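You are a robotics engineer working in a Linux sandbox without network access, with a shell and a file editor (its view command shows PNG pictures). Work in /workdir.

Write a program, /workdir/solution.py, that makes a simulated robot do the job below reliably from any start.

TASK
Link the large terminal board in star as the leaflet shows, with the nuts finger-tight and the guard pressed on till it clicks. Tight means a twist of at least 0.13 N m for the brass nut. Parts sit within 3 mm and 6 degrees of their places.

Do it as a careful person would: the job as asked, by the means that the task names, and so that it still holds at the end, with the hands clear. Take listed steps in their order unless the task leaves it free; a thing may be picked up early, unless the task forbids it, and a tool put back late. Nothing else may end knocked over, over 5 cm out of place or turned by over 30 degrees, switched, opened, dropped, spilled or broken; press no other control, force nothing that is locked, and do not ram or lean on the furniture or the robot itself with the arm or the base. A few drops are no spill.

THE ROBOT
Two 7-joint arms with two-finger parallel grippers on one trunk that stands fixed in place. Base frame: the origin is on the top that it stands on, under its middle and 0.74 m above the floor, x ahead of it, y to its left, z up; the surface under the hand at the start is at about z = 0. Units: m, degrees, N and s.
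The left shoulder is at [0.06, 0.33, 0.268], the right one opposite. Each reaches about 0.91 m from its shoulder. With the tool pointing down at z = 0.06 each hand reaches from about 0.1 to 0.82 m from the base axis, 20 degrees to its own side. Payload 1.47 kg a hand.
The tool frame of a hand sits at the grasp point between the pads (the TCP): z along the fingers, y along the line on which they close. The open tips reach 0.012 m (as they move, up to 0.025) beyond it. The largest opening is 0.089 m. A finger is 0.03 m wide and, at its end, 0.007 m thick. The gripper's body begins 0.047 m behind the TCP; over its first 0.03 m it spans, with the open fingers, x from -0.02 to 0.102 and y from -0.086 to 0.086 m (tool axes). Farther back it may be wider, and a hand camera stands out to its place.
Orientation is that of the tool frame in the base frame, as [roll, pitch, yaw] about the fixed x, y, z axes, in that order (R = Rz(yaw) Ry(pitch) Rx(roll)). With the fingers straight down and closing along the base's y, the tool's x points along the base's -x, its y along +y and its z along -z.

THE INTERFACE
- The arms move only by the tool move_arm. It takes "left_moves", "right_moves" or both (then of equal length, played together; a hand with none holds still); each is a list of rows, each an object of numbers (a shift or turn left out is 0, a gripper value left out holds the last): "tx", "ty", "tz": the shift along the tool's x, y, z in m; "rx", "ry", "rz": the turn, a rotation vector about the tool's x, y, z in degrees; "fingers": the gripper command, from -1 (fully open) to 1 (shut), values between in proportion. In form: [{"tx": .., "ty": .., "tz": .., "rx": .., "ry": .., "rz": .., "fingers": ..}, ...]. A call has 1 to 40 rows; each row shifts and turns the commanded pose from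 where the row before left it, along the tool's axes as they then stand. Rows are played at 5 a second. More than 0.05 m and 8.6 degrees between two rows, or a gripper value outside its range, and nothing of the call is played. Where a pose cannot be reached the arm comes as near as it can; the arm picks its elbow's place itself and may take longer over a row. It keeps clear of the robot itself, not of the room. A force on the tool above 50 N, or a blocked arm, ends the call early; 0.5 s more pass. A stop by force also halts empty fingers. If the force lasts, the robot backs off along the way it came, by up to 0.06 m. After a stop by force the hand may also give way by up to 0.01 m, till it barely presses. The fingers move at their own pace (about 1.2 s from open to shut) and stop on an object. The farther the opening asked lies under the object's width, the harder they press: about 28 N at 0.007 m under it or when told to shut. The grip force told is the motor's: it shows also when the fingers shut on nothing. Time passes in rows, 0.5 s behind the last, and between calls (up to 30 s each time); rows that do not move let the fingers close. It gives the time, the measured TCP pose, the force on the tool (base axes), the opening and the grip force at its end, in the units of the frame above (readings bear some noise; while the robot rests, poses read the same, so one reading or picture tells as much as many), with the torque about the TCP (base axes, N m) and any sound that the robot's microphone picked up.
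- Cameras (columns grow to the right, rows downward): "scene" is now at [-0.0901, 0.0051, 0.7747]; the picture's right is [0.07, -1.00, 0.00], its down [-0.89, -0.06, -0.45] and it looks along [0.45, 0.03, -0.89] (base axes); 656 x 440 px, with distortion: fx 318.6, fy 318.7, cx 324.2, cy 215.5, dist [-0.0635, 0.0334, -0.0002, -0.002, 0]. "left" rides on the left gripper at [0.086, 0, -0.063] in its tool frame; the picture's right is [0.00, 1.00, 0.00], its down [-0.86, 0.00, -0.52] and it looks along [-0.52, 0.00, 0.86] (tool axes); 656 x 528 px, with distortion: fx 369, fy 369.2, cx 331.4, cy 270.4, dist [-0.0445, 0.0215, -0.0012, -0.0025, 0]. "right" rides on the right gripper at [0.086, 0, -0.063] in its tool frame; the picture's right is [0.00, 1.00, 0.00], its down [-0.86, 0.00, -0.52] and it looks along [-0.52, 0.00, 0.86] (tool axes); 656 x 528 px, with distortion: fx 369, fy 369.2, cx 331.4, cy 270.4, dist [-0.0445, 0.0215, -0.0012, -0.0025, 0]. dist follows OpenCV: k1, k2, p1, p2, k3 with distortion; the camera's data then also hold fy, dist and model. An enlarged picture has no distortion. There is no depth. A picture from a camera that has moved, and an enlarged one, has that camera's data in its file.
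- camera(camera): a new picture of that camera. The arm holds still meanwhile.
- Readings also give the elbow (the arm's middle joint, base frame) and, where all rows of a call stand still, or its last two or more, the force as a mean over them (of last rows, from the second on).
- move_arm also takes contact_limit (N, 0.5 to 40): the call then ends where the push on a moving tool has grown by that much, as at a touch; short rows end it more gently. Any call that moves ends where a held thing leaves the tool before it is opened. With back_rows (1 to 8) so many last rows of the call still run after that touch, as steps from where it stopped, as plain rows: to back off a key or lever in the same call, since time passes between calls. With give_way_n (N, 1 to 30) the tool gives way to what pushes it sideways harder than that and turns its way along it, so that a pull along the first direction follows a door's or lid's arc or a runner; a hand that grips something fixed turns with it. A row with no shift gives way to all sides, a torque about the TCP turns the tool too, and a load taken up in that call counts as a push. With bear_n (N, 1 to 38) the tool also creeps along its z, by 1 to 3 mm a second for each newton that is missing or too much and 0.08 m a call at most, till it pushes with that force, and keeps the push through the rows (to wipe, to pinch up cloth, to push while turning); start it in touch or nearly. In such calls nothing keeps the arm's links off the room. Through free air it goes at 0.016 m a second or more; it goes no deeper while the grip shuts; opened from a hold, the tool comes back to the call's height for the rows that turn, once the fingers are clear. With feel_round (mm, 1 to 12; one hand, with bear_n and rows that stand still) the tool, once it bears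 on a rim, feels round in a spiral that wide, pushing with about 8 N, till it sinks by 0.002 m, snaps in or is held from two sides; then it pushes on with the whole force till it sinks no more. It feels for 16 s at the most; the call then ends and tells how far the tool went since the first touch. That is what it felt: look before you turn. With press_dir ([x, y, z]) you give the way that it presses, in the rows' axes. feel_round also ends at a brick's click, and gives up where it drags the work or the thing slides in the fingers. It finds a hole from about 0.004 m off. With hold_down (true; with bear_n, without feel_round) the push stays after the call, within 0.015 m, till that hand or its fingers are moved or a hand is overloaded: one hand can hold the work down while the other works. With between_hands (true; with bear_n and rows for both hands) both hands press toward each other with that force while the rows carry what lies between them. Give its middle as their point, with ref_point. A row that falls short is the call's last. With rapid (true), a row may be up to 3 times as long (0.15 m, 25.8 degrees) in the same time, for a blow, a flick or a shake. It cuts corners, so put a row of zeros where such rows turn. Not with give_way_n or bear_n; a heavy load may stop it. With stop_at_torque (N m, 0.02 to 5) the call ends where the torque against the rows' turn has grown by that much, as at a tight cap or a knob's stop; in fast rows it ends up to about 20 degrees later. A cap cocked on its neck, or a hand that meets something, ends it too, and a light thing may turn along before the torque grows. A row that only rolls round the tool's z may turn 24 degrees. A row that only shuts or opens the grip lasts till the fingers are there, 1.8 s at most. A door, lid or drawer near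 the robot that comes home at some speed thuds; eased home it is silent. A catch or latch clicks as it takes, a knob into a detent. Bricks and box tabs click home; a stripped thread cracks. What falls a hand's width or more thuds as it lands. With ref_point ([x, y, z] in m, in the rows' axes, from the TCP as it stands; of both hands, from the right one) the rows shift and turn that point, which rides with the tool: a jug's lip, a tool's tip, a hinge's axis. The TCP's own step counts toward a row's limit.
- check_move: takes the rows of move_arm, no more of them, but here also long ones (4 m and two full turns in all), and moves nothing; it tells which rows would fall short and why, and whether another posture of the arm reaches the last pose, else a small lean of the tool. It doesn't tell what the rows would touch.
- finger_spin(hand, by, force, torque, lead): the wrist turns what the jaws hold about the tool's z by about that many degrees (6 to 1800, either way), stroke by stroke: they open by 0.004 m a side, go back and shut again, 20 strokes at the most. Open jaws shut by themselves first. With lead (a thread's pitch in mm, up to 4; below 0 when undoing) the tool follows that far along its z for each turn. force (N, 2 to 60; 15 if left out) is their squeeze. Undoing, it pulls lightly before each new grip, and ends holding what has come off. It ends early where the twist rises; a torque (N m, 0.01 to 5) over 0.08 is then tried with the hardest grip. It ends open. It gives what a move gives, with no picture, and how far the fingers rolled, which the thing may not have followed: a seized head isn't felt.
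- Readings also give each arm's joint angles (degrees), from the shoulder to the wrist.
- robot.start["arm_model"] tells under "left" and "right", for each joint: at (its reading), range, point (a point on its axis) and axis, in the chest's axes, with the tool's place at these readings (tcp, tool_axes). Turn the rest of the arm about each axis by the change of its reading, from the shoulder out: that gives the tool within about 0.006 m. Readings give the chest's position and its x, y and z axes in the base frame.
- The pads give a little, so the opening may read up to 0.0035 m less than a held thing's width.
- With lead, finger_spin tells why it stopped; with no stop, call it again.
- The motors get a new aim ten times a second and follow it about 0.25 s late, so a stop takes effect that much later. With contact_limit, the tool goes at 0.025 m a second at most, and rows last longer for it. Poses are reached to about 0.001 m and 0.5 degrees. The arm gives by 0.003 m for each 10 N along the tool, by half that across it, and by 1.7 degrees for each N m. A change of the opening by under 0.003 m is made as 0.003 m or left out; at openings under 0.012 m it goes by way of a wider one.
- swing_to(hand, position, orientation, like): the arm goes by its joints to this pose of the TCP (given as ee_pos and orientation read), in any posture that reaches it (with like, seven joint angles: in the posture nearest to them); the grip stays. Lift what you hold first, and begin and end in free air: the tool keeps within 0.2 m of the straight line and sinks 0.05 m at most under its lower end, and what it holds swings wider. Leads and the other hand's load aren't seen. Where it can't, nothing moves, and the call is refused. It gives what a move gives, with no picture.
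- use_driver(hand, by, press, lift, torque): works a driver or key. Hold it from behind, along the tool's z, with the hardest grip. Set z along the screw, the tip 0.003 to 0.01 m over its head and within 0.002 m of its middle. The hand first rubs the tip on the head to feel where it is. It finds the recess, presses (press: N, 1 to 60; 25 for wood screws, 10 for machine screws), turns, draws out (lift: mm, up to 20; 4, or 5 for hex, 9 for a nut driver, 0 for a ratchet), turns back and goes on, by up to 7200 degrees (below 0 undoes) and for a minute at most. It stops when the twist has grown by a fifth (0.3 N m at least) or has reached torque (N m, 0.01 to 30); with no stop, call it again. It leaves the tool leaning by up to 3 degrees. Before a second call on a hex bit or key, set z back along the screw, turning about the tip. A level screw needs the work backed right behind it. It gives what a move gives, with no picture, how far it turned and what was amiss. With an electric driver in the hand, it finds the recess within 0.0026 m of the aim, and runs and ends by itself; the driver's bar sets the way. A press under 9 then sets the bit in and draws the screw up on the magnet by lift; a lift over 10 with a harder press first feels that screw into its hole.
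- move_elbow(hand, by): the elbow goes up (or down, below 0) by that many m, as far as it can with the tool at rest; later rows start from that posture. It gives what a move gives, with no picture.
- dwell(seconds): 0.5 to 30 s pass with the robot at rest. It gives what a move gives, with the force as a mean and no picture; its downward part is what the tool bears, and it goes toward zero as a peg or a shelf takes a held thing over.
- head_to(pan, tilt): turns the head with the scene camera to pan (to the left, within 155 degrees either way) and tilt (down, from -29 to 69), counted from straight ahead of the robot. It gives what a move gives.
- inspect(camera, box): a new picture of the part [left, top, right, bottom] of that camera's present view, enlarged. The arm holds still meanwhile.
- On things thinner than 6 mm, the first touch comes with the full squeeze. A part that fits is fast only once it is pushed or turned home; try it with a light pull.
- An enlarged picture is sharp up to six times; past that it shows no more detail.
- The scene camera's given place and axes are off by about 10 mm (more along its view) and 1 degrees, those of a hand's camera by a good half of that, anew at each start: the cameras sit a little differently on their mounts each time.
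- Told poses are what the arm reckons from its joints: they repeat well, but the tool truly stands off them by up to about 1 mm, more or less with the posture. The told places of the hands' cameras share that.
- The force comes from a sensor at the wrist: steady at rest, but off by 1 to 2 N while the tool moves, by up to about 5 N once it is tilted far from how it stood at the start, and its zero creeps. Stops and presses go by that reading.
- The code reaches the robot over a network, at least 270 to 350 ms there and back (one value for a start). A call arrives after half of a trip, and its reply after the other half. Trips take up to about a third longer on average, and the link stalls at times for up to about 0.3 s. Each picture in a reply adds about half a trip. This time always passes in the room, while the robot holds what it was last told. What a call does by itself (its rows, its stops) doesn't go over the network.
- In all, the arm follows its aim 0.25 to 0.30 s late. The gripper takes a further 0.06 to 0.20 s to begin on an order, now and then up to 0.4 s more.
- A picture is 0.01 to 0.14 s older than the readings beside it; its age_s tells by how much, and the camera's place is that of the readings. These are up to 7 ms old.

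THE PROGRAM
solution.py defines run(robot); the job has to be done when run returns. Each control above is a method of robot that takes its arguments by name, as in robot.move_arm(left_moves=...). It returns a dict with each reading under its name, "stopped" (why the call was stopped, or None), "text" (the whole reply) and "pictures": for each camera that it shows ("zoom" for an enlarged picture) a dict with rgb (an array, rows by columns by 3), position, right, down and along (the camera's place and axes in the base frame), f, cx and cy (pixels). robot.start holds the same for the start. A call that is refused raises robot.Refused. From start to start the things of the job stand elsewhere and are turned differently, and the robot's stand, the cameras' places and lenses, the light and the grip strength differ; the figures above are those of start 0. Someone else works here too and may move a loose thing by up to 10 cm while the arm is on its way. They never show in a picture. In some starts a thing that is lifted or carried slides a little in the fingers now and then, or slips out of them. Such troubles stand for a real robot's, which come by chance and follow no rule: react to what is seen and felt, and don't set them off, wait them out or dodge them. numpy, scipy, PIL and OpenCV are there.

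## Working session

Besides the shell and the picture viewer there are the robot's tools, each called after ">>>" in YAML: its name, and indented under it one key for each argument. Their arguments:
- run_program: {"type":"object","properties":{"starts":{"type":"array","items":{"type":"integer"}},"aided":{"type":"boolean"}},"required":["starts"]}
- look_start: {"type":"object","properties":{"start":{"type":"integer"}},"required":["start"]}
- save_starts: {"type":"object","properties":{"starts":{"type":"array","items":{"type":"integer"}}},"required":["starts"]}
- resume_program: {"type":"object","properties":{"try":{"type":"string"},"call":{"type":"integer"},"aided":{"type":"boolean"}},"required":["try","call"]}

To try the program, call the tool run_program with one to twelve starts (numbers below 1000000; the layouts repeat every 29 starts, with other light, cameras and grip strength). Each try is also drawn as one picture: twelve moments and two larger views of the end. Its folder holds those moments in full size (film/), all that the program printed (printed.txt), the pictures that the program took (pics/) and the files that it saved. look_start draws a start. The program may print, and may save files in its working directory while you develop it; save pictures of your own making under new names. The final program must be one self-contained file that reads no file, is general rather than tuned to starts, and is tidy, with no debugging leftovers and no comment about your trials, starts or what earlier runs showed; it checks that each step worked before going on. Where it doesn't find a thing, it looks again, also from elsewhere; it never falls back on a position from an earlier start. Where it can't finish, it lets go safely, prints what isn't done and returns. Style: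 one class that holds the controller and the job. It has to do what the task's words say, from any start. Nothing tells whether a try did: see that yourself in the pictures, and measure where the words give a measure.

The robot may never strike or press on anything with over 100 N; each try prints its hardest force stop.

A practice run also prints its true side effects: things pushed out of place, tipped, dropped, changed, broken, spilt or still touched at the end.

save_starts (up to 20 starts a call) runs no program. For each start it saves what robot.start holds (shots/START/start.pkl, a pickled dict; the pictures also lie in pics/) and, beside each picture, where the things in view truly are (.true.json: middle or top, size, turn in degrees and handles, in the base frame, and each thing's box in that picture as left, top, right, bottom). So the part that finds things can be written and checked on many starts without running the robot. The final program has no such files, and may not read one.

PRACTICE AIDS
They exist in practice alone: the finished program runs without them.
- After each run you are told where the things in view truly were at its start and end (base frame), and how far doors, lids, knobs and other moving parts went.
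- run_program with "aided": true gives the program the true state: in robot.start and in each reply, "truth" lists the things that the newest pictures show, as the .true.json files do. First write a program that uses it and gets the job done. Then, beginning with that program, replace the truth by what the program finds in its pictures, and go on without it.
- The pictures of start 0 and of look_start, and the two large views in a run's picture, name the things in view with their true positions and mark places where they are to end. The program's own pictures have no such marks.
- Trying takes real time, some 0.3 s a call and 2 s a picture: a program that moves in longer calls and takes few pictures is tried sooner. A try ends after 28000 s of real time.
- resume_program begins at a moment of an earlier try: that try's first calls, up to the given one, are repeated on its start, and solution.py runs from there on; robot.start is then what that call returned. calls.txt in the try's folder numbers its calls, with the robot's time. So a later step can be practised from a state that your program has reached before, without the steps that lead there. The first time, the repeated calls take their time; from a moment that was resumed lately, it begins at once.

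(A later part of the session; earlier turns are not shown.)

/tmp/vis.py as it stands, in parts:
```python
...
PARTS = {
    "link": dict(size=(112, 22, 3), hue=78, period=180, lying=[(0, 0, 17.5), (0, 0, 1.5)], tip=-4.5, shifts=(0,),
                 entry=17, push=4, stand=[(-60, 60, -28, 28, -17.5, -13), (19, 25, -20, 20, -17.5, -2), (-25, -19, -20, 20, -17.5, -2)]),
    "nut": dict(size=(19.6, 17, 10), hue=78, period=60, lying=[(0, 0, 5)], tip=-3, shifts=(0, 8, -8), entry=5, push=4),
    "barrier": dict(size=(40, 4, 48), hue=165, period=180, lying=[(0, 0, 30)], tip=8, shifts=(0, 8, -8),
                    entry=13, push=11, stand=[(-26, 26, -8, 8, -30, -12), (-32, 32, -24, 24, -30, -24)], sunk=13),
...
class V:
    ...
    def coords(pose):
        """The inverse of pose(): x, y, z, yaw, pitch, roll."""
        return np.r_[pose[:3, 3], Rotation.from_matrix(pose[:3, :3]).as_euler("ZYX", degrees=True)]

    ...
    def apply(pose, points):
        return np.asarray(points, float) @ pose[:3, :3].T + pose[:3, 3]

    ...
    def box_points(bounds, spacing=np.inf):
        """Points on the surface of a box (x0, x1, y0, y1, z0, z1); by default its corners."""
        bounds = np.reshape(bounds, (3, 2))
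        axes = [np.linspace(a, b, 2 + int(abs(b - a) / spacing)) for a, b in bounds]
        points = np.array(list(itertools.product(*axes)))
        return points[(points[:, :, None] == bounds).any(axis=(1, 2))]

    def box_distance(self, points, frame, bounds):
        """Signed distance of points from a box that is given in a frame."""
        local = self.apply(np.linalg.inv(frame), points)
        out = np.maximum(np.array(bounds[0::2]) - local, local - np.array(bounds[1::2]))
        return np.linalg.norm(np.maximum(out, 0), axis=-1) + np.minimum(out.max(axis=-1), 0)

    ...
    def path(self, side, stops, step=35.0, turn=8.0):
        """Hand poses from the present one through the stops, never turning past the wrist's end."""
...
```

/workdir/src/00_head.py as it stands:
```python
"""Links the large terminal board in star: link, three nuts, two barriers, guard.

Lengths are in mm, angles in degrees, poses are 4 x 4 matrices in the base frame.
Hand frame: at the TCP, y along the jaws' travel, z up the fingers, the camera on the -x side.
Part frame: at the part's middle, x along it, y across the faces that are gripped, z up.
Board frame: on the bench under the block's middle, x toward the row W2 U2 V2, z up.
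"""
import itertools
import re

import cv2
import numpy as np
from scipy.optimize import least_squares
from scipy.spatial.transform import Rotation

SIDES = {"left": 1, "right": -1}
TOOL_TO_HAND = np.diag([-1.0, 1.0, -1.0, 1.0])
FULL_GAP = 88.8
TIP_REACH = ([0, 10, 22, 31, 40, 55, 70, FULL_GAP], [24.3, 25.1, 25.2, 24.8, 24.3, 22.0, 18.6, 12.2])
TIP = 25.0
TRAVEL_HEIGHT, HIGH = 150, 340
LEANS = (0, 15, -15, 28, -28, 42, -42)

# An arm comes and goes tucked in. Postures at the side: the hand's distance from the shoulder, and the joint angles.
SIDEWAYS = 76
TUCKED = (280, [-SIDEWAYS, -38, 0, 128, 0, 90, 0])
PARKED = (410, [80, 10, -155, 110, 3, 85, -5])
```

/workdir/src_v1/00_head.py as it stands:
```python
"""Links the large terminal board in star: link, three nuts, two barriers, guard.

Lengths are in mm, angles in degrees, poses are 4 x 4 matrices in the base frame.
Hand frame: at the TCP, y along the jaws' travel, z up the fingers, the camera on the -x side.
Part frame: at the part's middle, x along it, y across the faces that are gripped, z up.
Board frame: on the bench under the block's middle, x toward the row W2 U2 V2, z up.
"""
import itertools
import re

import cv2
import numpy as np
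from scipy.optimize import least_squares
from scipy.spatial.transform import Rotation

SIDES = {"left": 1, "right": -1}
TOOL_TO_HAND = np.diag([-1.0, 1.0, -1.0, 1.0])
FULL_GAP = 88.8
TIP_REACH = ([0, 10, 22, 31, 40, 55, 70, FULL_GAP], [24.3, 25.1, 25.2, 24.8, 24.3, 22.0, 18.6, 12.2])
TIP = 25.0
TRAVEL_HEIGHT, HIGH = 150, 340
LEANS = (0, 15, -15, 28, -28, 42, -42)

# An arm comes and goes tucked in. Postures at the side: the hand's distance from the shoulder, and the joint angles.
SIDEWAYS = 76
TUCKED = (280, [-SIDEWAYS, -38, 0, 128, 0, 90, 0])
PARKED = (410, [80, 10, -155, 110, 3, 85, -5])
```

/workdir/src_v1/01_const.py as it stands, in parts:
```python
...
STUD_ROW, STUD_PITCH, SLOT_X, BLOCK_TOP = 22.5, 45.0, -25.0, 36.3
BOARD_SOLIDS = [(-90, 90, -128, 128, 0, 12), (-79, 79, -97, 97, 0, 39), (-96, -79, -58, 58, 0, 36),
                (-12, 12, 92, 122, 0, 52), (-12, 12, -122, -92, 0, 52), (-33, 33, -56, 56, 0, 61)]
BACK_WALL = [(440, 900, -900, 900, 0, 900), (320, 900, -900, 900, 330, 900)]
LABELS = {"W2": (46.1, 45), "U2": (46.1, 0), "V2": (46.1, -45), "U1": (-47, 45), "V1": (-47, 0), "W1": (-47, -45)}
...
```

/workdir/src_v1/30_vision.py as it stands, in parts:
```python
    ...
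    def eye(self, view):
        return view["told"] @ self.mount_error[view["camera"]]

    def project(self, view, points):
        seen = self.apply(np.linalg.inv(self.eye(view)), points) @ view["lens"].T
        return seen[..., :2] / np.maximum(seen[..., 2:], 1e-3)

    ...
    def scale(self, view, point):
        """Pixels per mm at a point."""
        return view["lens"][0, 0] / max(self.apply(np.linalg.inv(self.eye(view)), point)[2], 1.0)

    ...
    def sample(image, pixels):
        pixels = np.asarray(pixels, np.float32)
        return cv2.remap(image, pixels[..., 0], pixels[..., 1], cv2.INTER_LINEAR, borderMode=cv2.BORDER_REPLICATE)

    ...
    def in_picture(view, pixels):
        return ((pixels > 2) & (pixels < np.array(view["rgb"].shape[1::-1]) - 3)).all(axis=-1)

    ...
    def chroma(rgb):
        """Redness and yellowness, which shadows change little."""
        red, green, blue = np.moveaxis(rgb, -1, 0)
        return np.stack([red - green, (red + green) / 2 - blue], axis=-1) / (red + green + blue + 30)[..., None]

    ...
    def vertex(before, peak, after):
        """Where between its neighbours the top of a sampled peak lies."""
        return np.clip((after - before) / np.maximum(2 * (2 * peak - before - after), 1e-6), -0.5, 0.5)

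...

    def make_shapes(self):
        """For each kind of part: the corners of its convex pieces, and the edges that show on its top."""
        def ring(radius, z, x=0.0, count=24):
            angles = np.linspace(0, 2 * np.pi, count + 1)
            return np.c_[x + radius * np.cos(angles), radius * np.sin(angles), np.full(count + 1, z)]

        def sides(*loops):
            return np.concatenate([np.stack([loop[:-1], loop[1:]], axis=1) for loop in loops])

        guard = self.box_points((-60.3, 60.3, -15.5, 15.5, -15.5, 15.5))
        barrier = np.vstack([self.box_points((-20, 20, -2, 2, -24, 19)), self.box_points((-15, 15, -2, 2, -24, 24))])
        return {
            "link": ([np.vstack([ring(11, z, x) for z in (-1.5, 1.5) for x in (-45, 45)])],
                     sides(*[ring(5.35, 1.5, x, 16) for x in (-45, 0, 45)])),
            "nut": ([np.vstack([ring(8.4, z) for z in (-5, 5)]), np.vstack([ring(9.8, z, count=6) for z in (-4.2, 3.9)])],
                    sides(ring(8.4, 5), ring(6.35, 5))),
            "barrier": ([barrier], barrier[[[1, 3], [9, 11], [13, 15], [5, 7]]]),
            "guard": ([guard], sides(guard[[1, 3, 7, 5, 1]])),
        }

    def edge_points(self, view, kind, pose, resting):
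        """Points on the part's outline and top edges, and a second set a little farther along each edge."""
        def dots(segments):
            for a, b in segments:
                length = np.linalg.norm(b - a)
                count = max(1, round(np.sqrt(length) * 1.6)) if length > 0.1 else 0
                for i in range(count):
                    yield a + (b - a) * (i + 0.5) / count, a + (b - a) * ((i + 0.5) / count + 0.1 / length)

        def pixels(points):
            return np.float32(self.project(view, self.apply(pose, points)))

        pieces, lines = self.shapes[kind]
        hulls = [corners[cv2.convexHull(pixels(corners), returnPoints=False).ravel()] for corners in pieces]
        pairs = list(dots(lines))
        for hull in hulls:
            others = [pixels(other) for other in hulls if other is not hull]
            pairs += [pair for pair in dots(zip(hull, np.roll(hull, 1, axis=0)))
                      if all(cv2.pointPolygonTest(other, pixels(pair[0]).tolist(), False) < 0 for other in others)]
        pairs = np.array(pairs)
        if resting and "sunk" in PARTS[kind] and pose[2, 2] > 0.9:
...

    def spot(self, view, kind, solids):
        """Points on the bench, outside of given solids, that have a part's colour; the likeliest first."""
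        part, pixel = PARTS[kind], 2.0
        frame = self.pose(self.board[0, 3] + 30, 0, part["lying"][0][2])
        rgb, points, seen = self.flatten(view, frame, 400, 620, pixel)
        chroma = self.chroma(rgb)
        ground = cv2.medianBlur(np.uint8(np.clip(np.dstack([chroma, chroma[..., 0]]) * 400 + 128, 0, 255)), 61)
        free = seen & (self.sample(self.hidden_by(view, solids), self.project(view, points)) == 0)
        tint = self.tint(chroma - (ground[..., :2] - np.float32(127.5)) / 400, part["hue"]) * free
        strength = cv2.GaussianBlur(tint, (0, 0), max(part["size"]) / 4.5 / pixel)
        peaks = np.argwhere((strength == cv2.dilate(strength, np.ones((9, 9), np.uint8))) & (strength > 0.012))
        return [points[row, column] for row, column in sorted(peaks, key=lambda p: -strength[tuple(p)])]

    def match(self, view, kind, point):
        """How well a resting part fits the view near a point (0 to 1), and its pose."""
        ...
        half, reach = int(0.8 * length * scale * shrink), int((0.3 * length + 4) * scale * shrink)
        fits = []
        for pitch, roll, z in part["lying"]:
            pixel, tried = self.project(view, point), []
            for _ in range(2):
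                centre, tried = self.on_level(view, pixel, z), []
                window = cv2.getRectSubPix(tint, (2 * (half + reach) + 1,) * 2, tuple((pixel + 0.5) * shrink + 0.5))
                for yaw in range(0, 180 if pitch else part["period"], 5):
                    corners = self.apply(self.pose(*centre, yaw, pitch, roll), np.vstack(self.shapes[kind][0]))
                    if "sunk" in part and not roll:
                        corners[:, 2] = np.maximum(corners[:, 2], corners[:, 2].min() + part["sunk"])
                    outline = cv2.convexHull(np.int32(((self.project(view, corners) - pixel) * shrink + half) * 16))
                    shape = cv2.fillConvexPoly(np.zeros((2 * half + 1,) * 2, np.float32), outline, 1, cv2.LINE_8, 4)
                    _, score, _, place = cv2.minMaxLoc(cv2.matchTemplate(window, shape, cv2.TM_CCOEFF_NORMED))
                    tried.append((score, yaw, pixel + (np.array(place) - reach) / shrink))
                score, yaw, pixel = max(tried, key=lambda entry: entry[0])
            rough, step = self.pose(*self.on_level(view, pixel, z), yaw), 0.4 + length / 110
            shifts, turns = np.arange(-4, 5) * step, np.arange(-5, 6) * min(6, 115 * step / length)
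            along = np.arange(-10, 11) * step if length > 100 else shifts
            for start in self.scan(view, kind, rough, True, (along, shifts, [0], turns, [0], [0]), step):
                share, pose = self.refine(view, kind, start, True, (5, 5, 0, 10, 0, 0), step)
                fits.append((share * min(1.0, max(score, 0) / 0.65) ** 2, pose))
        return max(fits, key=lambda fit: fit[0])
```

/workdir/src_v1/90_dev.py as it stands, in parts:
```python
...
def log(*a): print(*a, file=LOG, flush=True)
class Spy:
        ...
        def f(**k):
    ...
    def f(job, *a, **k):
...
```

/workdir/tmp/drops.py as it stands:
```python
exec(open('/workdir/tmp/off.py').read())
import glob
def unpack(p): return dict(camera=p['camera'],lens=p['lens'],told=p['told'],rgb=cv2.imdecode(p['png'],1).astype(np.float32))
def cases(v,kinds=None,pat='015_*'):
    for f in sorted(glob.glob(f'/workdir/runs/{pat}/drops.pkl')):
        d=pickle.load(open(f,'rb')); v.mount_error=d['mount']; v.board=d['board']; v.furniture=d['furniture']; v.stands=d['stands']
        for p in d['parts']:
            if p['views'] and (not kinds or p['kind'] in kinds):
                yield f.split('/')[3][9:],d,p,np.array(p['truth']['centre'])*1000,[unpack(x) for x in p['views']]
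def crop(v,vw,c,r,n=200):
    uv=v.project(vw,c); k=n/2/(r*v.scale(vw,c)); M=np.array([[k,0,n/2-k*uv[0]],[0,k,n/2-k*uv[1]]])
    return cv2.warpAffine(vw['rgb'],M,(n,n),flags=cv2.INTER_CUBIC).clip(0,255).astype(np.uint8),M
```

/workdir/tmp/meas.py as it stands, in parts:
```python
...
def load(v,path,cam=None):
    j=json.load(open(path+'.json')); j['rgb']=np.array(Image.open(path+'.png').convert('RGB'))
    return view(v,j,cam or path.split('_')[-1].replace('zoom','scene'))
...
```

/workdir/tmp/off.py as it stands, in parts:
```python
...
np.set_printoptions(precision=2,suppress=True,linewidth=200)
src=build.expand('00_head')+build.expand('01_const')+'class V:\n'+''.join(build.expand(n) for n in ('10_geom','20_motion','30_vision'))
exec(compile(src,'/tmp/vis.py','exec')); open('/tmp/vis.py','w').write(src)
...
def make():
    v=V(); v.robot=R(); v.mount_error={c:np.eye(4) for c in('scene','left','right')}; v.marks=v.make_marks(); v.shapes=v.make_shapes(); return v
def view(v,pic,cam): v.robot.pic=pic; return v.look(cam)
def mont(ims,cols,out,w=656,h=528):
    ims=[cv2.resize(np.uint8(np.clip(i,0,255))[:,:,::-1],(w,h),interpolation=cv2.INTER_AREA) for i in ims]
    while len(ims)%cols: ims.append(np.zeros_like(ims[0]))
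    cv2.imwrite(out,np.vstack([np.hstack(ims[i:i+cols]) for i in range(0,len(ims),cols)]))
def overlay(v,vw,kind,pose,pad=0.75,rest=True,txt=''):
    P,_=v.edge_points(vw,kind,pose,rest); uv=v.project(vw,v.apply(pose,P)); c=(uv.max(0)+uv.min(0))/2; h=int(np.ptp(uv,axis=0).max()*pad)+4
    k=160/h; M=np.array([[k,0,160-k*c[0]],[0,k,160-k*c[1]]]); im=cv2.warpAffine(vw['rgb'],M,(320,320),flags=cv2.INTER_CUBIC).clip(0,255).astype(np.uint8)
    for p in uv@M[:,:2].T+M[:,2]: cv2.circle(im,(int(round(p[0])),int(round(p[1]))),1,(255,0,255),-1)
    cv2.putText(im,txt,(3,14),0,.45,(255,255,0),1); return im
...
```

```bash
cd /workdir && timeout 500 python3 tmp/t2.py 2>&1 | grep ' q ' > tmp/t2_old.txt; python3 - <<'EOF'
import re
p='/workdir/src/30_vision.py'; s=open(p).read()
a=s.index('    def make_shapes(self):'); b=s.index('    def spot(self, view')
new='''    def make_shapes(self):
        """For each kind of part its wire model."""
        def ring(radius, z, x=0.0, count=24):
            angles = np.linspace(0, 2 * np.pi, count + 1)
            return np.c_[x + radius * np.cos(angles), radius * np.sin(angles), np.full(count + 1, z)]

        guard = self.box_points((-60.3, 60.3, -15.5, 15.5, -15.5, 15.5))
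        barrier = np.vstack([self.box_points((-20, 20, -2, 2, -24, 19)), self.box_points((-15, 15, -2, 2, -24, 24))])
        return {
            "link": self.wire_model([ring(11, z, x) for z in (-1.5, 1.5) for x in (-45, 45)],
                                    [ring(5.35, z, x, 16) for z in (-1.5, 1.5) for x in (-45, 0, 45)]),
            "nut": self.wire_model([ring(8.4, -5), ring(8.4, 5), ring(9.8, -4, count=6), ring(9.8, 4, count=6)],
                                   [ring(radius, z) for z in (-5, 5) for radius in (8.4, 6.35)]),
            "barrier": self.wire_model([barrier], barrier[[[1, 3], [9, 11], [13, 15], [5, 7]]]),
            "guard": self.wire_model([guard], [guard[[1, 3, 7, 5, 1]]]),
        }

    @staticmethod
    def wire_model(corners, lines):
        """Points on the edges of a convex body and on lines on its top or bottom, each with a second point a little
        farther along its edge and with the normals of the faces on its two sides (for a line, one and none)."""
        hull = ConvexHull(np.vstack(corners))
        faces = hull.equations[:, :3]
        edges = [(*hull.points[np.delete(hull.simplices[i], k)], faces[i], faces[j])
                 for i, row in enumerate(hull.neighbors) for k, j in enumerate(row) if i < j and faces[i] @ faces[j] < 0.9999]
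        edges += [(a, b, (0, 0, np.sign(a[2])), (0, 0, 0)) for line in lines for a, b in zip(line, line[1:])]
        dots = []
        for a, b, *normals in edges:
            length = np.linalg.norm(b - a)
            count = max(1, round(np.sqrt(length) * 1.6))
            dots += [(a + (b - a) * share, a + (b - a) * (share + 0.1 / length), *normals) for share in (np.arange(count) + 0.5) / count]
        return np.array(dots)

    @staticmethod
    def showing(wires, eye):
        """Which points of a wire model lie on its outline or on a line that faces an eye, given in the part's frame."""
        facing = np.einsum("pfk,...k->...pf", wires[:, 2:], eye) > np.einsum("pfk,pk->pf", wires[:, 2:], wires[:, 0])
        return facing[..., 0] != facing[..., 1]

    def edge_pixels(self, view, pairs):
        """Where pairs of points on edges lie in the picture, and the edges' normals there."""
        pixels, onward = np.moveaxis(self.project(view, pairs), -2, 0)
        along = onward - pixels
        return pixels, along[..., ::-1] * (1, -1) / np.linalg.norm(along, axis=-1, keepdims=True)

    def edge_pairs(self, view, kind, pose, resting):
        """The pairs of points of a part's wire model that a view should show."""
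        wires = self.shapes[kind]
        shown = self.showing(wires, (np.linalg.inv(pose) @ self.eye(view))[:3, 3])
        if resting and "sunk" in PARTS[kind] and pose[2, 2] > 0.9:
            shown &= wires[:, 0, 2] > PARTS[kind]["sunk"] - PARTS[kind]["size"][2] / 2
        return wires[shown, :2]

    def features(self, rgb):
        light = np.log(rgb.sum(axis=-1, keepdims=True) + 60)
        return cv2.GaussianBlur(np.dstack([7 * self.chroma(rgb), light]), (0, 0), 0.8)

    def contrast(self, features, pixels, normals):
        return np.linalg.norm(self.sample(features, pixels + normals) - self.sample(features, pixels - normals), axis=-1)

    def scan(self, view, kind, pose, resting, axes, step):
        """The few best poses out of a grid round a pose; axes gives the values for x, y, z, yaw, pitch and roll."""
        grid = np.array(list(itertools.product(*axes)), float)
        pairs = self.edge_pairs(view, kind, pose, resting)
        normals = np.float32(self.edge_pixels(view, self.apply(pose, pairs))[1])
        shrink = min(1.0, 1.6 / (step * self.scale(view, pose[:3, 3])))
        features = self.features(cv2.resize(view["rgb"], None, None, shrink, shrink, cv2.INTER_AREA))
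        turns = Rotation.from_euler("ZYX", grid[:, 3:], degrees=True).as_matrix()
        pixels = self.project(view, self.apply(pose, pairs[:, 0] @ turns.transpose(0, 2, 1) + grid[:, None, :3]))
        pixels = (pixels + 0.5) * shrink - 0.5
        contrast = self.contrast(features, pixels, normals)
        score, best = (contrast / (contrast + 0.25)).mean(axis=1), []
        for _ in range(3):
            best.append(pose @ self.pose(*grid[score.argmax()]))
            score[np.linalg.norm(pixels - pixels[score.argmax()], axis=-1).mean(axis=1) < 1.5] = -1
        return best

    def seek_edges(self, view, kind, pose, resting, reach):
        """Seeks a part's edges near where a pose puts them. Gives how clearly each shows, and a function that tells
        for any pose how far each is missed, in half reaches."""
        if "features" not in view:
            view["features"] = self.features(view["rgb"])
        pairs = self.edge_pairs(view, kind, pose, resting)
        pixels, normals = self.edge_pixels(view, self.apply(pose, pairs))
        width = max(reach * self.scale(view, pose[:3, 3]), 0.9)
        offsets = np.arange(-np.ceil(2 * width) - 1, np.ceil(2 * width) + 1.5)
        line = pixels[:, None] + normals[:, None] * offsets[:, None]
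        contrast = self.contrast(view["features"], line, normals[:, None]) * self.in_picture(view, line)
        middle = contrast[:, 1:-1]
        peaks = (middle >= contrast[:, :-2]) & (middle >= contrast[:, 2:])
        merit = peaks * middle / (middle + 0.25) * np.exp(-0.5 * (offsets[1:-1] / width) ** 2)
        index, rows = merit.argmax(axis=1) + 1, np.arange(len(pairs))
        found = offsets[index] + self.vertex(*(contrast[rows, index + i] for i in (-1, 0, 1)))
        weight = np.clip(contrast[rows, index] / 0.08 - 0.5, 0, 1) * peaks.any(axis=1)

        def misses(other):
            shift = self.project(view, self.apply(other, pairs[:, 0])) - pixels
            return weight * ((shift * normals).sum(axis=1) - found) * 2 / width

        return weight, misses

    def refine(self, views, kind, pose, resting, spread, reach):
        """Draws a part's pose onto the edges in views. Gives the share of its edges that show there, and the pose."""
        spread, unknown, moved = np.array(spread, float), np.zeros(6), pose
        for width in np.geomspace(reach, 0.25, 4):
            weights, measures = zip(*[self.seek_edges(view, kind, moved, resting, width) for view in views])

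            def misses(u):
                trial = pose @ self.pose(*u * spread)
                return np.concatenate([measure(trial) for measure in measures])

            def tempered(u):
                miss = misses(u)
                return np.r_[np.sign(miss) * np.sqrt(np.log1p(miss ** 2)), 0.7 * u]

            unknown = least_squares(tempered, unknown, max_nfev=8).x
            moved = pose @ self.pose(*unknown * spread)
        return float(np.mean(np.concatenate(weights) * np.exp(-0.25 * misses(unknown) ** 2))), moved

'''
s=s[:a]+new+s[b:]
s=s.replace("self.refine(view, kind, start","self.refine([view], kind, start").replace("np.vstack(self.shapes[kind][0])","self.shapes[kind][:, 0]")
open(p,'w').write(s)
p='/workdir/src/00_head.py'; s=open(p).read()
s=s.replace("from scipy.spatial.transform","from scipy.spatial import ConvexHull\nfrom scipy.spatial.transform"); open(p,'w').write(s)
p='/workdir/tmp/off.py'; s=open(p).read()
s=s.replace("P,_=v.edge_points(vw,kind,pose,rest)","P=v.edge_pairs(vw,kind,pose,rest)[:,0]"); open(p,'w').write(s)
EOF
timeout 500 python3 tmp/t2.py 2>&1 | tee tmp/t2_all.txt | grep ' q ' > tmp/t2_new.txt; tail -3 tmp/t2_all.txt; python3 - <<'EOF'
import re,numpy as np
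for f in('old','new'):
    d={}
    for l in open(f'/workdir/tmp/t2_{f}.txt'):
        m=re.match(r'\s*(\D+) \d+ spot.*q (\S+) \[(.*)\] (\S+)',l); d.setdefault(m[1],[]).append([float(m[2]),*map(float,m[3].split()[:2]),float(m[4])])
    for k,a in d.items(): a=np.array(a); print(f,k,len(a),'q',a[:,0].mean().round(2),a[:,0].min(),'mean',a[:,1:].mean(0).round(2),'sd',a[:,1:].std(0).round(2))
EOF
```

```text
[ 72.  -90.1  38.2] 28 [0.09 0.02 0.04] [0.18 0.13]
[-72.   90.1  38.2] 42 [ 0.04 -0.02 -0.04] [0.09 0.08]
[-72.  -90.1  38.2] 45 [ 0.01 -0.12 -0.08] [0.12 0.1 ]
old star link 6 q 0.84 0.7 mean [-0.5   0.04  0.03] sd [0.57 0.41 0.16]
old brass nut 16 q 0.63 0.54 mean [-0.47  0.29  1.21] sd [0.81 0.39 1.1 ]
old nutzoom 16 q 0.88 0.8 mean [-0.6   0.26  0.11] sd [0.79 0.41 0.25]
old finger guard 6 q 0.74 0.57 mean [-0.39  0.18 -0.1 ] sd [0.66 0.61 0.35]
old phase barrier 8 q 0.79 0.5 mean [ 0.32  0.38 -0.22] sd [1.04 0.4  0.76]
new star link 6 q 0.84 0.7 mean [-0.5   0.04  0.03] sd [0.57 0.41 0.16]
new brass nut 16 q 0.62 0.53 mean [-0.46  0.28  1.23] sd [0.8  0.39 1.59]
new nutzoom 16 q 0.85 0.77 mean [-0.6   0.25 -0.01] sd [0.79 0.41 0.33]
new finger guard 6 q 0.74 0.57 mean [-0.38  0.18 -0.1 ] sd [0.67 0.61 0.35]
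new phase barrier 8 q 0.79 0.5 mean [ 0.31  0.38 -0.21] sd [1.05 0.4  0.76]
```

```bash
cd /workdir && python3 - <<'EOF'
p='/workdir/src/01_const.py'; s=open(p).read()
a=s.index('BOARD_SOLIDS = '); b=s.index('BACK_WALL')
s=s[:a]+'''PLATE, BOX = (-94, 94, -125, 125, 0, 10), (-79, 79, -98, 98, 0, 37)
STUDS = [(x - 10, x + 10, y - 10, y + 10, 0, 61) for x in (STUD_ROW, -STUD_ROW) for y in (-STUD_PITCH, 0, STUD_PITCH)]
BOARD_SOLIDS = [PLATE, BOX, *STUDS, (-47, -3, -28, 28, 0, 49), (-97, -79, -55, 55, 0, 36),
                (-12, 12, 94, 124, 0, 52), (-12, 12, -124, -94, 0, 52),
                *[(x - 7, x + 7, y - 7, y + 7, 0, 17) for x in (82, -82) for y in (112, -112)]]
'''+s[b:]
open(p,'w').write(s)
p='/workdir/tmp/off.py'; s=open(p).read()
s=s.replace("'30_vision')","'30_vision','35_fallen')"); open(p,'w').write(s)
EOF
cat > src/35_fallen.py <<'EOF'

    # ------------------------------------------------------ parts that have fallen

    def guess_poses(self, views, kind, point, solids):
        """Likely poses of a part that lies anyhow near a point: random guesses, improved by ever smaller random steps."""
        random, size = np.random.default_rng(0), max(PARTS[kind]["size"])
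        wires = random.permutation(self.shapes[kind])[:160]
        tints = [self.tint(self.chroma(view["rgb"]) - np.median(self.chroma(view["rgb"]), axis=(0, 1)), PARTS[kind]["hue"]) / 0.16
                 for view in views]
        places = np.c_[point[:2] + random.uniform(-70, 70, (30000, 2)), random.uniform(2, 65, 30000)]
        votes = np.sort([self.sample(cv2.GaussianBlur(tint, (0, 0), 4), self.project(view, places[None]))[0]
                         for view, tint in zip(views, tints)], axis=0)[1:].prod(axis=0) + 1e-12
        votes *= np.min([self.box_distance(places, *solid) for solid in solids], axis=0) > -1
        places = random.choice(places, 600, p=votes / votes.sum())
        turns = Rotation.from_quat(random.normal(size=(len(places), 4))).as_matrix()

        def merit(turns, places, layers):
            total = 0
            pairs = np.einsum("nij,pkj->npki", turns, wires[:, :2], optimize=True) + places[:, None, None]
            inside = 0.7 * pairs[:, :50, 0] + 0.3 * places[:, None]
            for view, tint, (features, width) in zip(views, tints, layers):
                shown = self.showing(wires, np.einsum("nji,nj->ni", turns, self.eye(view)[:3, 3] - places))
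                pixels, normals = self.edge_pixels(view, pairs)
                contrast = self.contrast(features, pixels, normals * width)
                total += (shown * contrast / (contrast + 0.4)).sum(axis=1) / shown.sum(axis=1)
                total += 0.5 * self.sample(tint, self.project(view, inside)).mean(axis=1)
            return total - 0.2 * np.maximum(0, -pairs[..., 2].min(axis=(1, 2)) - 1)

        for blur in (1.2 + size / 40, 1.4, 0.7):
            widths = [blur * self.scale(view, point) for view in views]
            layers = [(cv2.GaussianBlur(self.features(view["rgb"]), (0, 0), 0.6 * width), width) for view, width in zip(views, widths)]
            score = merit(turns, places, layers)
            for step in np.geomspace(2.5 * blur, 0.5 * blur, 40):
                spin = random.normal(size=places.shape) * step / np.hypot(*np.array(PARTS[kind]["size"])[[[1, 0, 0], [2, 2, 1]]]) * 2
                trial = turns @ Rotation.from_rotvec(spin).as_matrix(), places + random.normal(size=places.shape) * step * 0.6
                new = merit(*trial, layers)
                turns[new > score], places[new > score] = trial[0][new > score], trial[1][new > score]
                score = np.maximum(score, new)
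            best = np.argsort(-score)[:len(score) // 4]
            turns, places = turns[best], places[best]
        return [np.r_[np.c_[turn, place], [(0, 0, 0, 1)]] for turn, place in zip(turns, places)]
EOF
cat > tmp/t5.py <<'EOF'
exec(open('/workdir/tmp/drops.py').read())
v=make(); ims=[]; kinds=sys.argv[1].split(','); rng=np.random.default_rng(1)
for name,d,p,c,views in cases(v,kinds):
    kind=p['kind']; t=time.time()
    solids=[(v.board,b) for b in BOARD_SOLIDS]
    G=v.guess_poses(views,kind,c+[8,-6,0],solids); t1=time.time()-t
    F=[v.refine(views,kind,g,False,(3,3,3,8,8,8),1.2) for g in G]
    q,pose=max(F,key=lambda f:f[0]); tilt=np.degrees(np.arccos(pose[2,2]))
    print(name,kind,'q %.2f'%q,'err',(pose[:3,3]-c).round(1),'tilt %.0f'%tilt,p['truth']['tilt'],np.array([f[0] for f in F]).round(2)[:5],'%.0f+%.0fs'%(t1,time.time()-t-t1),flush=True)
    for vw in views[:3:2]: ims.append(overlay(v,vw,kind,pose,rest=False,txt=f'{name} {q:.2f}'))
mont(ims,10,f'/workdir/tmp/{kinds[0]}.png',190,190)
EOF
export OMP_NUM_THREADS=1 OPENBLAS_NUM_THREADS=1; (timeout 570 python3 tmp/t5.py barrier > tmp/o1.txt 2>&1 &  timeout 570 python3 tmp/t5.py link,guard > tmp/o2.txt 2>&1; wait); cat tmp/o1.txt tmp/o2.txt
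```

```text
58 barrier q 0.83 err [0.5 0.9 0.5] tilt 90 90 [0.83 0.83 0.83 0.83 0.83] 6+0s
58 barrier q 0.72 err [0.5 0.4 0.1] tilt 68 68 [0.72 0.72 0.72 0.72 0.72] 7+0s
59 barrier q 0.63 err [  6.6 -30.  -14.2] tilt 72 10 [0.5 0.5 0.5 0.5 0.5] 7+0s
59 barrier q 0.69 err [-0.4 -0.8  0.5] tilt 73 73 [0.69 0.69 0.69 0.69 0.69] 6+0s
61 barrier q 0.75 err [-0.1  1.3  0.3] tilt 91 90 [0.69 0.69 0.75 0.68 0.75] 3+0s
62 barrier q 0.69 err [-0.2  0.3  0.8] tilt 90 90 [0.69 0.69 0.69 0.69 0.69] 6+0s
62 barrier q 0.91 err [-0.5  0.9  0. ] tilt 90 90 [0.91 0.91 0.91 0.91 0.91] 6+0s
63 barrier q 0.61 err [-1.3 -0.1  0.6] tilt 1 0 [0.61 0.61 0.61 0.57 0.6 ] 6+0s
65 barrier q 0.87 err [-0.7  0.1  0.4] tilt 90 90 [0.87 0.87 0.87 0.87 0.87] 6+0s
65 barrier q 0.91 err [-0.5  0.2 -0.1] tilt 180 180 [0.91 0.91 0.91 0.91 0.91] 6+0s
66 barrier q 0.55 err [ -9.4 -32.6  21.3] tilt 4 90 [0.52 0.54 0.52 0.52 0.52] 7+0s
66 barrier q 0.57 err [-0.3  0.5  0.8] tilt 11 10 [0.56 0.56 0.56 0.56 0.43] 7+0s
68 barrier q 0.80 err [-0.4  0.4  0.3] tilt 77 78 [0.79 0.79 0.79 0.8  0.79] 7+0s
69 barrier q 0.60 err [  0.6 -30.3 -16.1] tilt 72 71 [0.6  0.6  0.59 0.6  0.6 ] 7+0s
69 barrier q 0.58 err [-0.6 -0.3  1. ] tilt 73 73 [0.57 0.57 0.58 0.57 0.57] 7+0s
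72 barrier q 0.72 err [0.9 0.5 0.5] tilt 75 76 [0.72 0.72 0.72 0.72 0.72] 7+0s
75 barrier q 0.82 err [-0.1 -0.8 -0.3] tilt 115 114 [0.82 0.82 0.82 0.82 0.82] 7+0s
77 barrier q 0.77 err [-1.1 -0.9  0.6] tilt 76 77 [0.77 0.77 0.77 0.77 0.77] 7+0s
77 barrier q 0.84 err [-48.   24.    5.8] tilt 76 90 [0.84 0.84 0.84 0.84 0.84] 7+0s
58 guard q 0.73 err [-0.1  0.8  0.1] tilt 91 180 [0.72 0.72 0.71 0.7  0.69] 8+0s
61 guard q 0.74 err [-0.5  1.3 -0.3] tilt 91 180 [0.74 0.74 0.74 0.72 0.72] 9+0s
62 link q 0.73 err [-0.4 -0.6 -0. ] tilt 162 17 [0.73 0.73 0.73 0.73 0.73] 8+1s
62 guard q 0.74 err [ 0.3  0.5 -0.4] tilt 154 25 [0.73 0.73 0.74 0.73 0.73] 9+0s
63 guard q 0.72 err [-1.1  0.5  0.9] tilt 179 90 [0.51 0.66 0.5  0.51 0.51] 8+0s
65 link q 0.53 err [ 0.5 -1.   0.4] tilt 30 27 [0.53 0.53 0.53 0.45 0.52] 8+1s
66 link q 0.58 err [1.  0.6 0.7] tilt 69 70 [0.37 0.47 0.36 0.34 0.35] 8+1s
66 guard q 0.72 err [-1.3 -0.   0.8] tilt 179 90 [0.72 0.71 0.71 0.72 0.71] 9+0s
68 link q 0.72 err [ 0.3 -0.5 -0.1] tilt 155 156 [0.72 0.72 0.72 0.72 0.72] 9+1s
68 guard q 0.67 err [-0.7  0.3 -1. ] tilt 90 180 [0.66 0.66 0.67 0.67 0.67] 9+0s
69 link q 0.50 err [-0.3  0.1  0. ] tilt 91 90 [0.5  0.49 0.44 0.44 0.47] 9+1s
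72 link q 0.49 err [0.3 1.1 0.3] tilt 60 61 [0.49 0.4  0.36 0.39 0.42] 9+1s
72 guard q 0.70 err [0.9 0.5 0.2] tilt 91 90 [0.65 0.69 0.64 0.69 0.7 ] 9+0s
75 link q 0.68 err [ 0.4  0.1 -0.6] tilt 23 23 [0.68 0.68 0.68 0.68 0.68] 9+1s
75 guard q 0.68 err [-0.4 -0.8  0.5] tilt 90 180 [0.66 0.66 0.68 0.66 0.66] 9+0s
77 link q 0.65 err [ 0.5 -0.1 -0.6] tilt 128 128 [0.65 0.4  0.43 0.35 0.36] 8+1s
77 guard q 0.60 err [-0.3 -1.  -0.1] tilt 91 180 [0.59 0.59 0.59 0.53 0.6 ] 8+0s
```

```bash
cd /workdir && cat > tmp/t6.py <<'EOF'
exec(open('/workdir/tmp/drops.py').read())
v=make(); n=0
for name,d,p,c,views in cases(v):
    if np.linalg.norm((c-v.board[:3,3])[:2])>200: continue
    for kind in PARTS:
        if min(np.linalg.norm(np.array(o['truth']['centre'])*1000-c) for o in d['parts'] if o['kind']==kind)<130 if any(o['kind']==kind for o in d['parts']) else False: continue
        n+=1
        if n%2: continue
        G=v.guess_poses(views,kind,c+[8,-6,0],[(v.board,b) for b in BOARD_SOLIDS])
        q,pose=max((v.refine(views,kind,g,False,(3,3,3,8,8,8),1.2) for g in G),key=lambda f:f[0])
        print('neg',name,kind,'%.2f'%q,v.coords(np.linalg.inv(v.board)@pose).round(),flush=True)
EOF
export OMP_NUM_THREADS=1 OPENBLAS_NUM_THREADS=1; (timeout 570 python3 tmp/t5.py nut > tmp/o1.txt 2>&1 &  timeout 300 python3 tmp/t6.py > tmp/o2.txt 2>&1; wait); cat tmp/o1.txt; sort -k3,4 tmp/o2.txt
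```

```text
58 nut q 0.42 err [ -2.9 -37.8  19.3] tilt 89 0 [0.4  0.33 0.35 0.42 0.42] 8+1s
59 nut q 0.60 err [-0.7  0.6 -0.2] tilt 91 90 [0.6  0.59 0.59 0.59 0.6 ] 9+1s
62 nut q 0.59 err [-0.2  1.  -0.2] tilt 90 90 [0.58 0.58 0.59 0.58 0.59] 9+1s
63 nut q 0.58 err [ 0.1 -0.3 -0.2] tilt 89 90 [0.58 0.57 0.57 0.57 0.57] 9+1s
63 nut q 0.58 err [-53.5  45.   -2.2] tilt 90 0 [0.57 0.57 0.56 0.58 0.57] 9+1s
65 nut q 0.66 err [-0.1 -0.5 -0.5] tilt 90 90 [0.65 0.65 0.65 0.63 0.65] 9+1s
66 nut q 0.64 err [-1.2 -0.7 -0.4] tilt 89 90 [0.62 0.64 0.63 0.64 0.63] 9+1s
66 nut q 0.65 err [0.1 0.1 0.3] tilt 1 180 [0.65 0.65 0.65 0.65 0.65] 9+1s
68 nut q 0.60 err [-0.4  0.2 -0.3] tilt 90 90 [0.59 0.6  0.6  0.59 0.59] 8+1s
68 nut q 0.49 err [-0.  -0.7 -0.2] tilt 89 90 [0.46 0.45 0.45 0.47 0.49] 8+1s
69 nut q 0.48 err [ 5.  -2.7 17.3] tilt 97 90 [0.37 0.38 0.39 0.41 0.48] 4+0s
69 nut q 0.64 err [ 0.2 -0.3 -0.5] tilt 89 90 [0.64 0.63 0.62 0.63 0.63] 8+1s
72 nut q 0.47 err [-0.6  1.2  0.1] tilt 2 180 [0.47 0.47 0.47 0.47 0.47] 8+1s
72 nut q 0.41 err [0.5 1.5 0.4] tilt 93 90 [0.41 0.4  0.41 0.39 0.4 ] 9+0s
75 nut q 0.64 err [ 0.1 -0.3  0.7] tilt 1 0 [0.62 0.62 0.44 0.45 0.42] 8+0s
75 nut q 0.66 err [ 0.4  0.4 -0.5] tilt 90 90 [0.64 0.64 0.63 0.66 0.66] 8+1s
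neg 68 barrier 0.29 [   2.  123.   71. -165.   52. -172.]
neg 72 barrier 0.29 [ 110.  -72.   31.   73.  -24. -142.]
neg 65 barrier 0.32 [-59. 115.  29.   1.   3.  15.]
neg 72 barrier 0.34 [ 64.  61.  30. -57. -50. 131.]
neg 65 barrier 0.35 [   5.   95.   36. -149.  -68.  -34.]
neg 77 barrier 0.37 [-12.  81.  62. 173.   7. 150.]
neg 66 barrier 0.38 [ -78.  -15.   30.   91.   83. -180.]
neg 68 guard 0.20 [ -50. -143.   61.   83.  -28. -141.]
neg 75 guard 0.23 [  35.   22.   38.  -88.   18. -114.]
neg 77 guard 0.24 [ -51. -201.   52.  -93.   46.   -3.]
neg 68 guard 0.25 [   3.  152.   46. -166.  -32.  -85.]
neg 75 guard 0.27 [-36.  12.  30. -90.   5.  68.]
neg 68 guard 0.29 [ 13.  55.  40. 179.  13. 175.]
neg 66 guard 0.34 [ -31.   10.   36.  -89.   -1. -139.]
neg 58 guard 0.36 [ -8.  50.  28. 179.  -2. 111.]
neg 72 guard 0.37 [ 5. 60. 22.  0.  0. -5.]
neg 69 guard 0.38 [  -9.   59.   28.  180.   -0. -164.]
neg 68 link 0.20 [ -69. -229.   38.   83.  -41. -174.]
neg 62 link 0.25 [-28. -44.  47. -97.  13. 132.]
neg 75 link 0.26 [ 76. 101.  36.  17.  35. -15.]
neg 77 link 0.26 [ -58. -177.   51. -103.   57.  169.]
neg 58 link 0.30 [ 18.  42.  49. 175. -21. -63.]
neg 62 link 0.30 [  20. -152.   30.   32.   10.  -66.]
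neg 72 link 0.40 [174. -64.  20.  79.   2. -79.]
neg 65 link 0.41 [ -30. -188.   29.  -98.    6.  -88.]
neg 77 nut 0.35 [ -52. -199.   19.   56.  -56.   30.]
neg 75 nut 0.36 [ -80. -203.   16.  179.   48.   98.]
neg 75 nut 0.36 [100. -98.  16.  81. -42. -72.]
neg 72 nut 0.38 [ -58. -193.   22.    5.  -16.   73.]
neg 58 nut 0.43 [ -52. -198.   20.   15.  -22.   54.]
neg 63 nut 0.43 [  21.  -45.   45. -108.   41. -106.]
neg 68 nut 0.44 [-165.  -74.   19.   65.  -54.  -34.]
neg 66 nut 0.46 [  24.   45.   38.  -49.   85. -148.]
neg 69 nut 0.48 [ -47.   78.   32. -132.  -80.   40.]
neg 58 nut 0.50 [125. -92.  36. -75. -47.  40.]
```

```bash
cd /workdir && cat > tmp/t7.py <<'EOF'
exec(open('/workdir/tmp/drops.py').read())
import os
v=make(); cache=pickle.load(open('tmp/g.pkl','rb')) if os.path.exists('tmp/g.pkl') else {}
for name,d,p,c,views in cases(v,['guard']):
    if name not in cache:
        G=v.guess_poses(views,'guard',c+[8,-6,0],[(v.board,b) for b in BOARD_SOLIDS])
        cache[name]=max((v.refine(views,'guard',g,False,(3,3,3,8,8,8),1.2) for g in G),key=lambda f:f[0])[1]
    pose=cache[name]; out=[]
    for roll in range(0,360,90):
        P=pose@v.pose(roll=roll); vals=[]
        for vw in views:
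            e=(np.linalg.inv(P)@v.eye(vw))[:3,3]; facing=-(e[2]+15.5)/np.linalg.norm(e)
            if facing>0.12:
                F=v.features(vw['rgb']); x,y=np.meshgrid(np.r_[-54:-18:3,21:55:3],np.arange(-12,12.1,1.5))
                f=v.sample(F,v.project(vw,v.apply(P,np.stack([x,y,0*x-15.5],-1))))
                x,y=np.meshgrid(np.r_[-54:-18:3,21:55:3],[-14.3,14.3]); r=v.sample(F,v.project(vw,v.apply(P,np.stack([x,y,0*x-15.5],-1))))
                vals.append((round(facing,2),round(float(np.linalg.norm(np.median(f,axis=1).std(0))),2),round(float(np.median(r[...,2],axis=1).min()-np.median(f[...,2])),2),round(float(np.median(f[...,0])),2)))
        out.append((round(np.degrees(np.arccos(P[2,2]))),vals))
    print(name,p['truth']['tilt'])
    for t,vals in sorted(out): print('    ',t,[tuple(map(float,x)) for x in vals])
pickle.dump(cache,open('tmp/g.pkl','wb'))
EOF
python3 tmp/t7.py
```

```text
58 180
     1 []
     89 [(0.35, 0.11, -0.02, 1.71)]
     91 [(0.31, 0.22, -0.03, 1.68)]
     179 [(0.84, 0.88, 0.52, 2.05), (0.84, 0.47, 0.71, 2.59), (0.85, 0.43, 0.48, 1.9), (0.85, 1.05, 0.78, 2.52)]
61 180
     1 []
     89 [(0.36, 0.1, -0.09, 1.95)]
     91 [(0.27, 0.27, 0.0, 1.56)]
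     179 [(0.85, 0.58, 0.43, 1.37), (0.83, 0.76, 0.72, 2.55), (0.83, 0.97, 0.58, 2.18), (0.84, 0.64, 0.59, 2.27)]
62 25
     26 []
     64 []
     116 [(0.43, 0.14, -0.13, 1.98), (0.64, 0.08, -0.17, 2.09)]
     154 [(0.89, 0.05, -0.18, 1.11), (0.89, 0.02, -0.08, 1.37), (0.7, 0.06, -0.03, 1.19), (0.62, 0.01, -0.04, 1.0)]
63 90
     1 []
     89 [(0.25, 0.19, -0.09, 1.75)]
     91 [(0.15, 0.85, 0.2, 2.0), (0.3, 1.11, 0.39, 2.3)]
     179 [(0.83, 0.03, -0.08, 1.51), (0.83, 0.03, -0.16, 1.35), (0.85, 0.08, -0.13, 1.24), (0.85, 0.03, -0.07, 1.35)]
66 90
     1 []
     90 [(0.13, 0.37, 0.17, 2.23), (0.21, 0.19, 0.23, 2.15)]
     90 [(0.3, 0.15, -0.16, 1.78), (0.2, 0.17, -0.12, 1.58)]
     179 [(0.84, 0.02, -0.02, 1.73), (0.82, 0.07, -0.06, 2.03), (0.84, 0.04, -0.02, 2.18), (0.87, 0.05, -0.0, 1.8)]
68 180
     0 []
     90 [(0.31, 0.23, -0.08, 1.64)]
     90 [(0.34, 0.08, -0.07, 1.93)]
     180 [(0.83, 0.57, 0.49, 2.24), (0.84, 0.64, 0.61, 2.59), (0.86, 0.55, 0.5, 1.86), (0.85, 1.04, 0.79, 2.55)]
72 90
     1 []
     89 [(0.36, 0.36, 0.26, 2.57)]
     91 [(0.3, 0.21, -0.19, 1.51)]
     179 [(0.84, 0.03, -0.05, 1.84), (0.83, 0.02, -0.05, 1.84), (0.85, 0.04, -0.04, 1.85), (0.85, 0.02, -0.09, 1.7)]
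75 180
     1 []
     90 [(0.2, 0.19, -0.14, 1.47)]
     90 [(0.32, 0.1, 0.05, 1.66), (0.14, 0.24, -0.05, 1.01)]
     179 [(0.85, 0.59, 0.38, 1.75), (0.84, 0.65, 0.57, 2.66), (0.86, 0.87, 0.46, 1.93), (0.87, 1.07, 0.73, 2.08)]
77 180
     1 []
     89 [(0.37, 0.09, -0.1, 2.06)]
     91 [(0.28, 0.04, 0.01, -0.04), (0.14, 0.25, -0.06, 0.75)]
     179 [(0.83, 0.48, 0.6, 2.56), (0.84, 0.45, 0.42, 2.16), (0.85, 0.04, 0.07, -0.04), (0.84, 1.01, 0.56, 1.31)]
```

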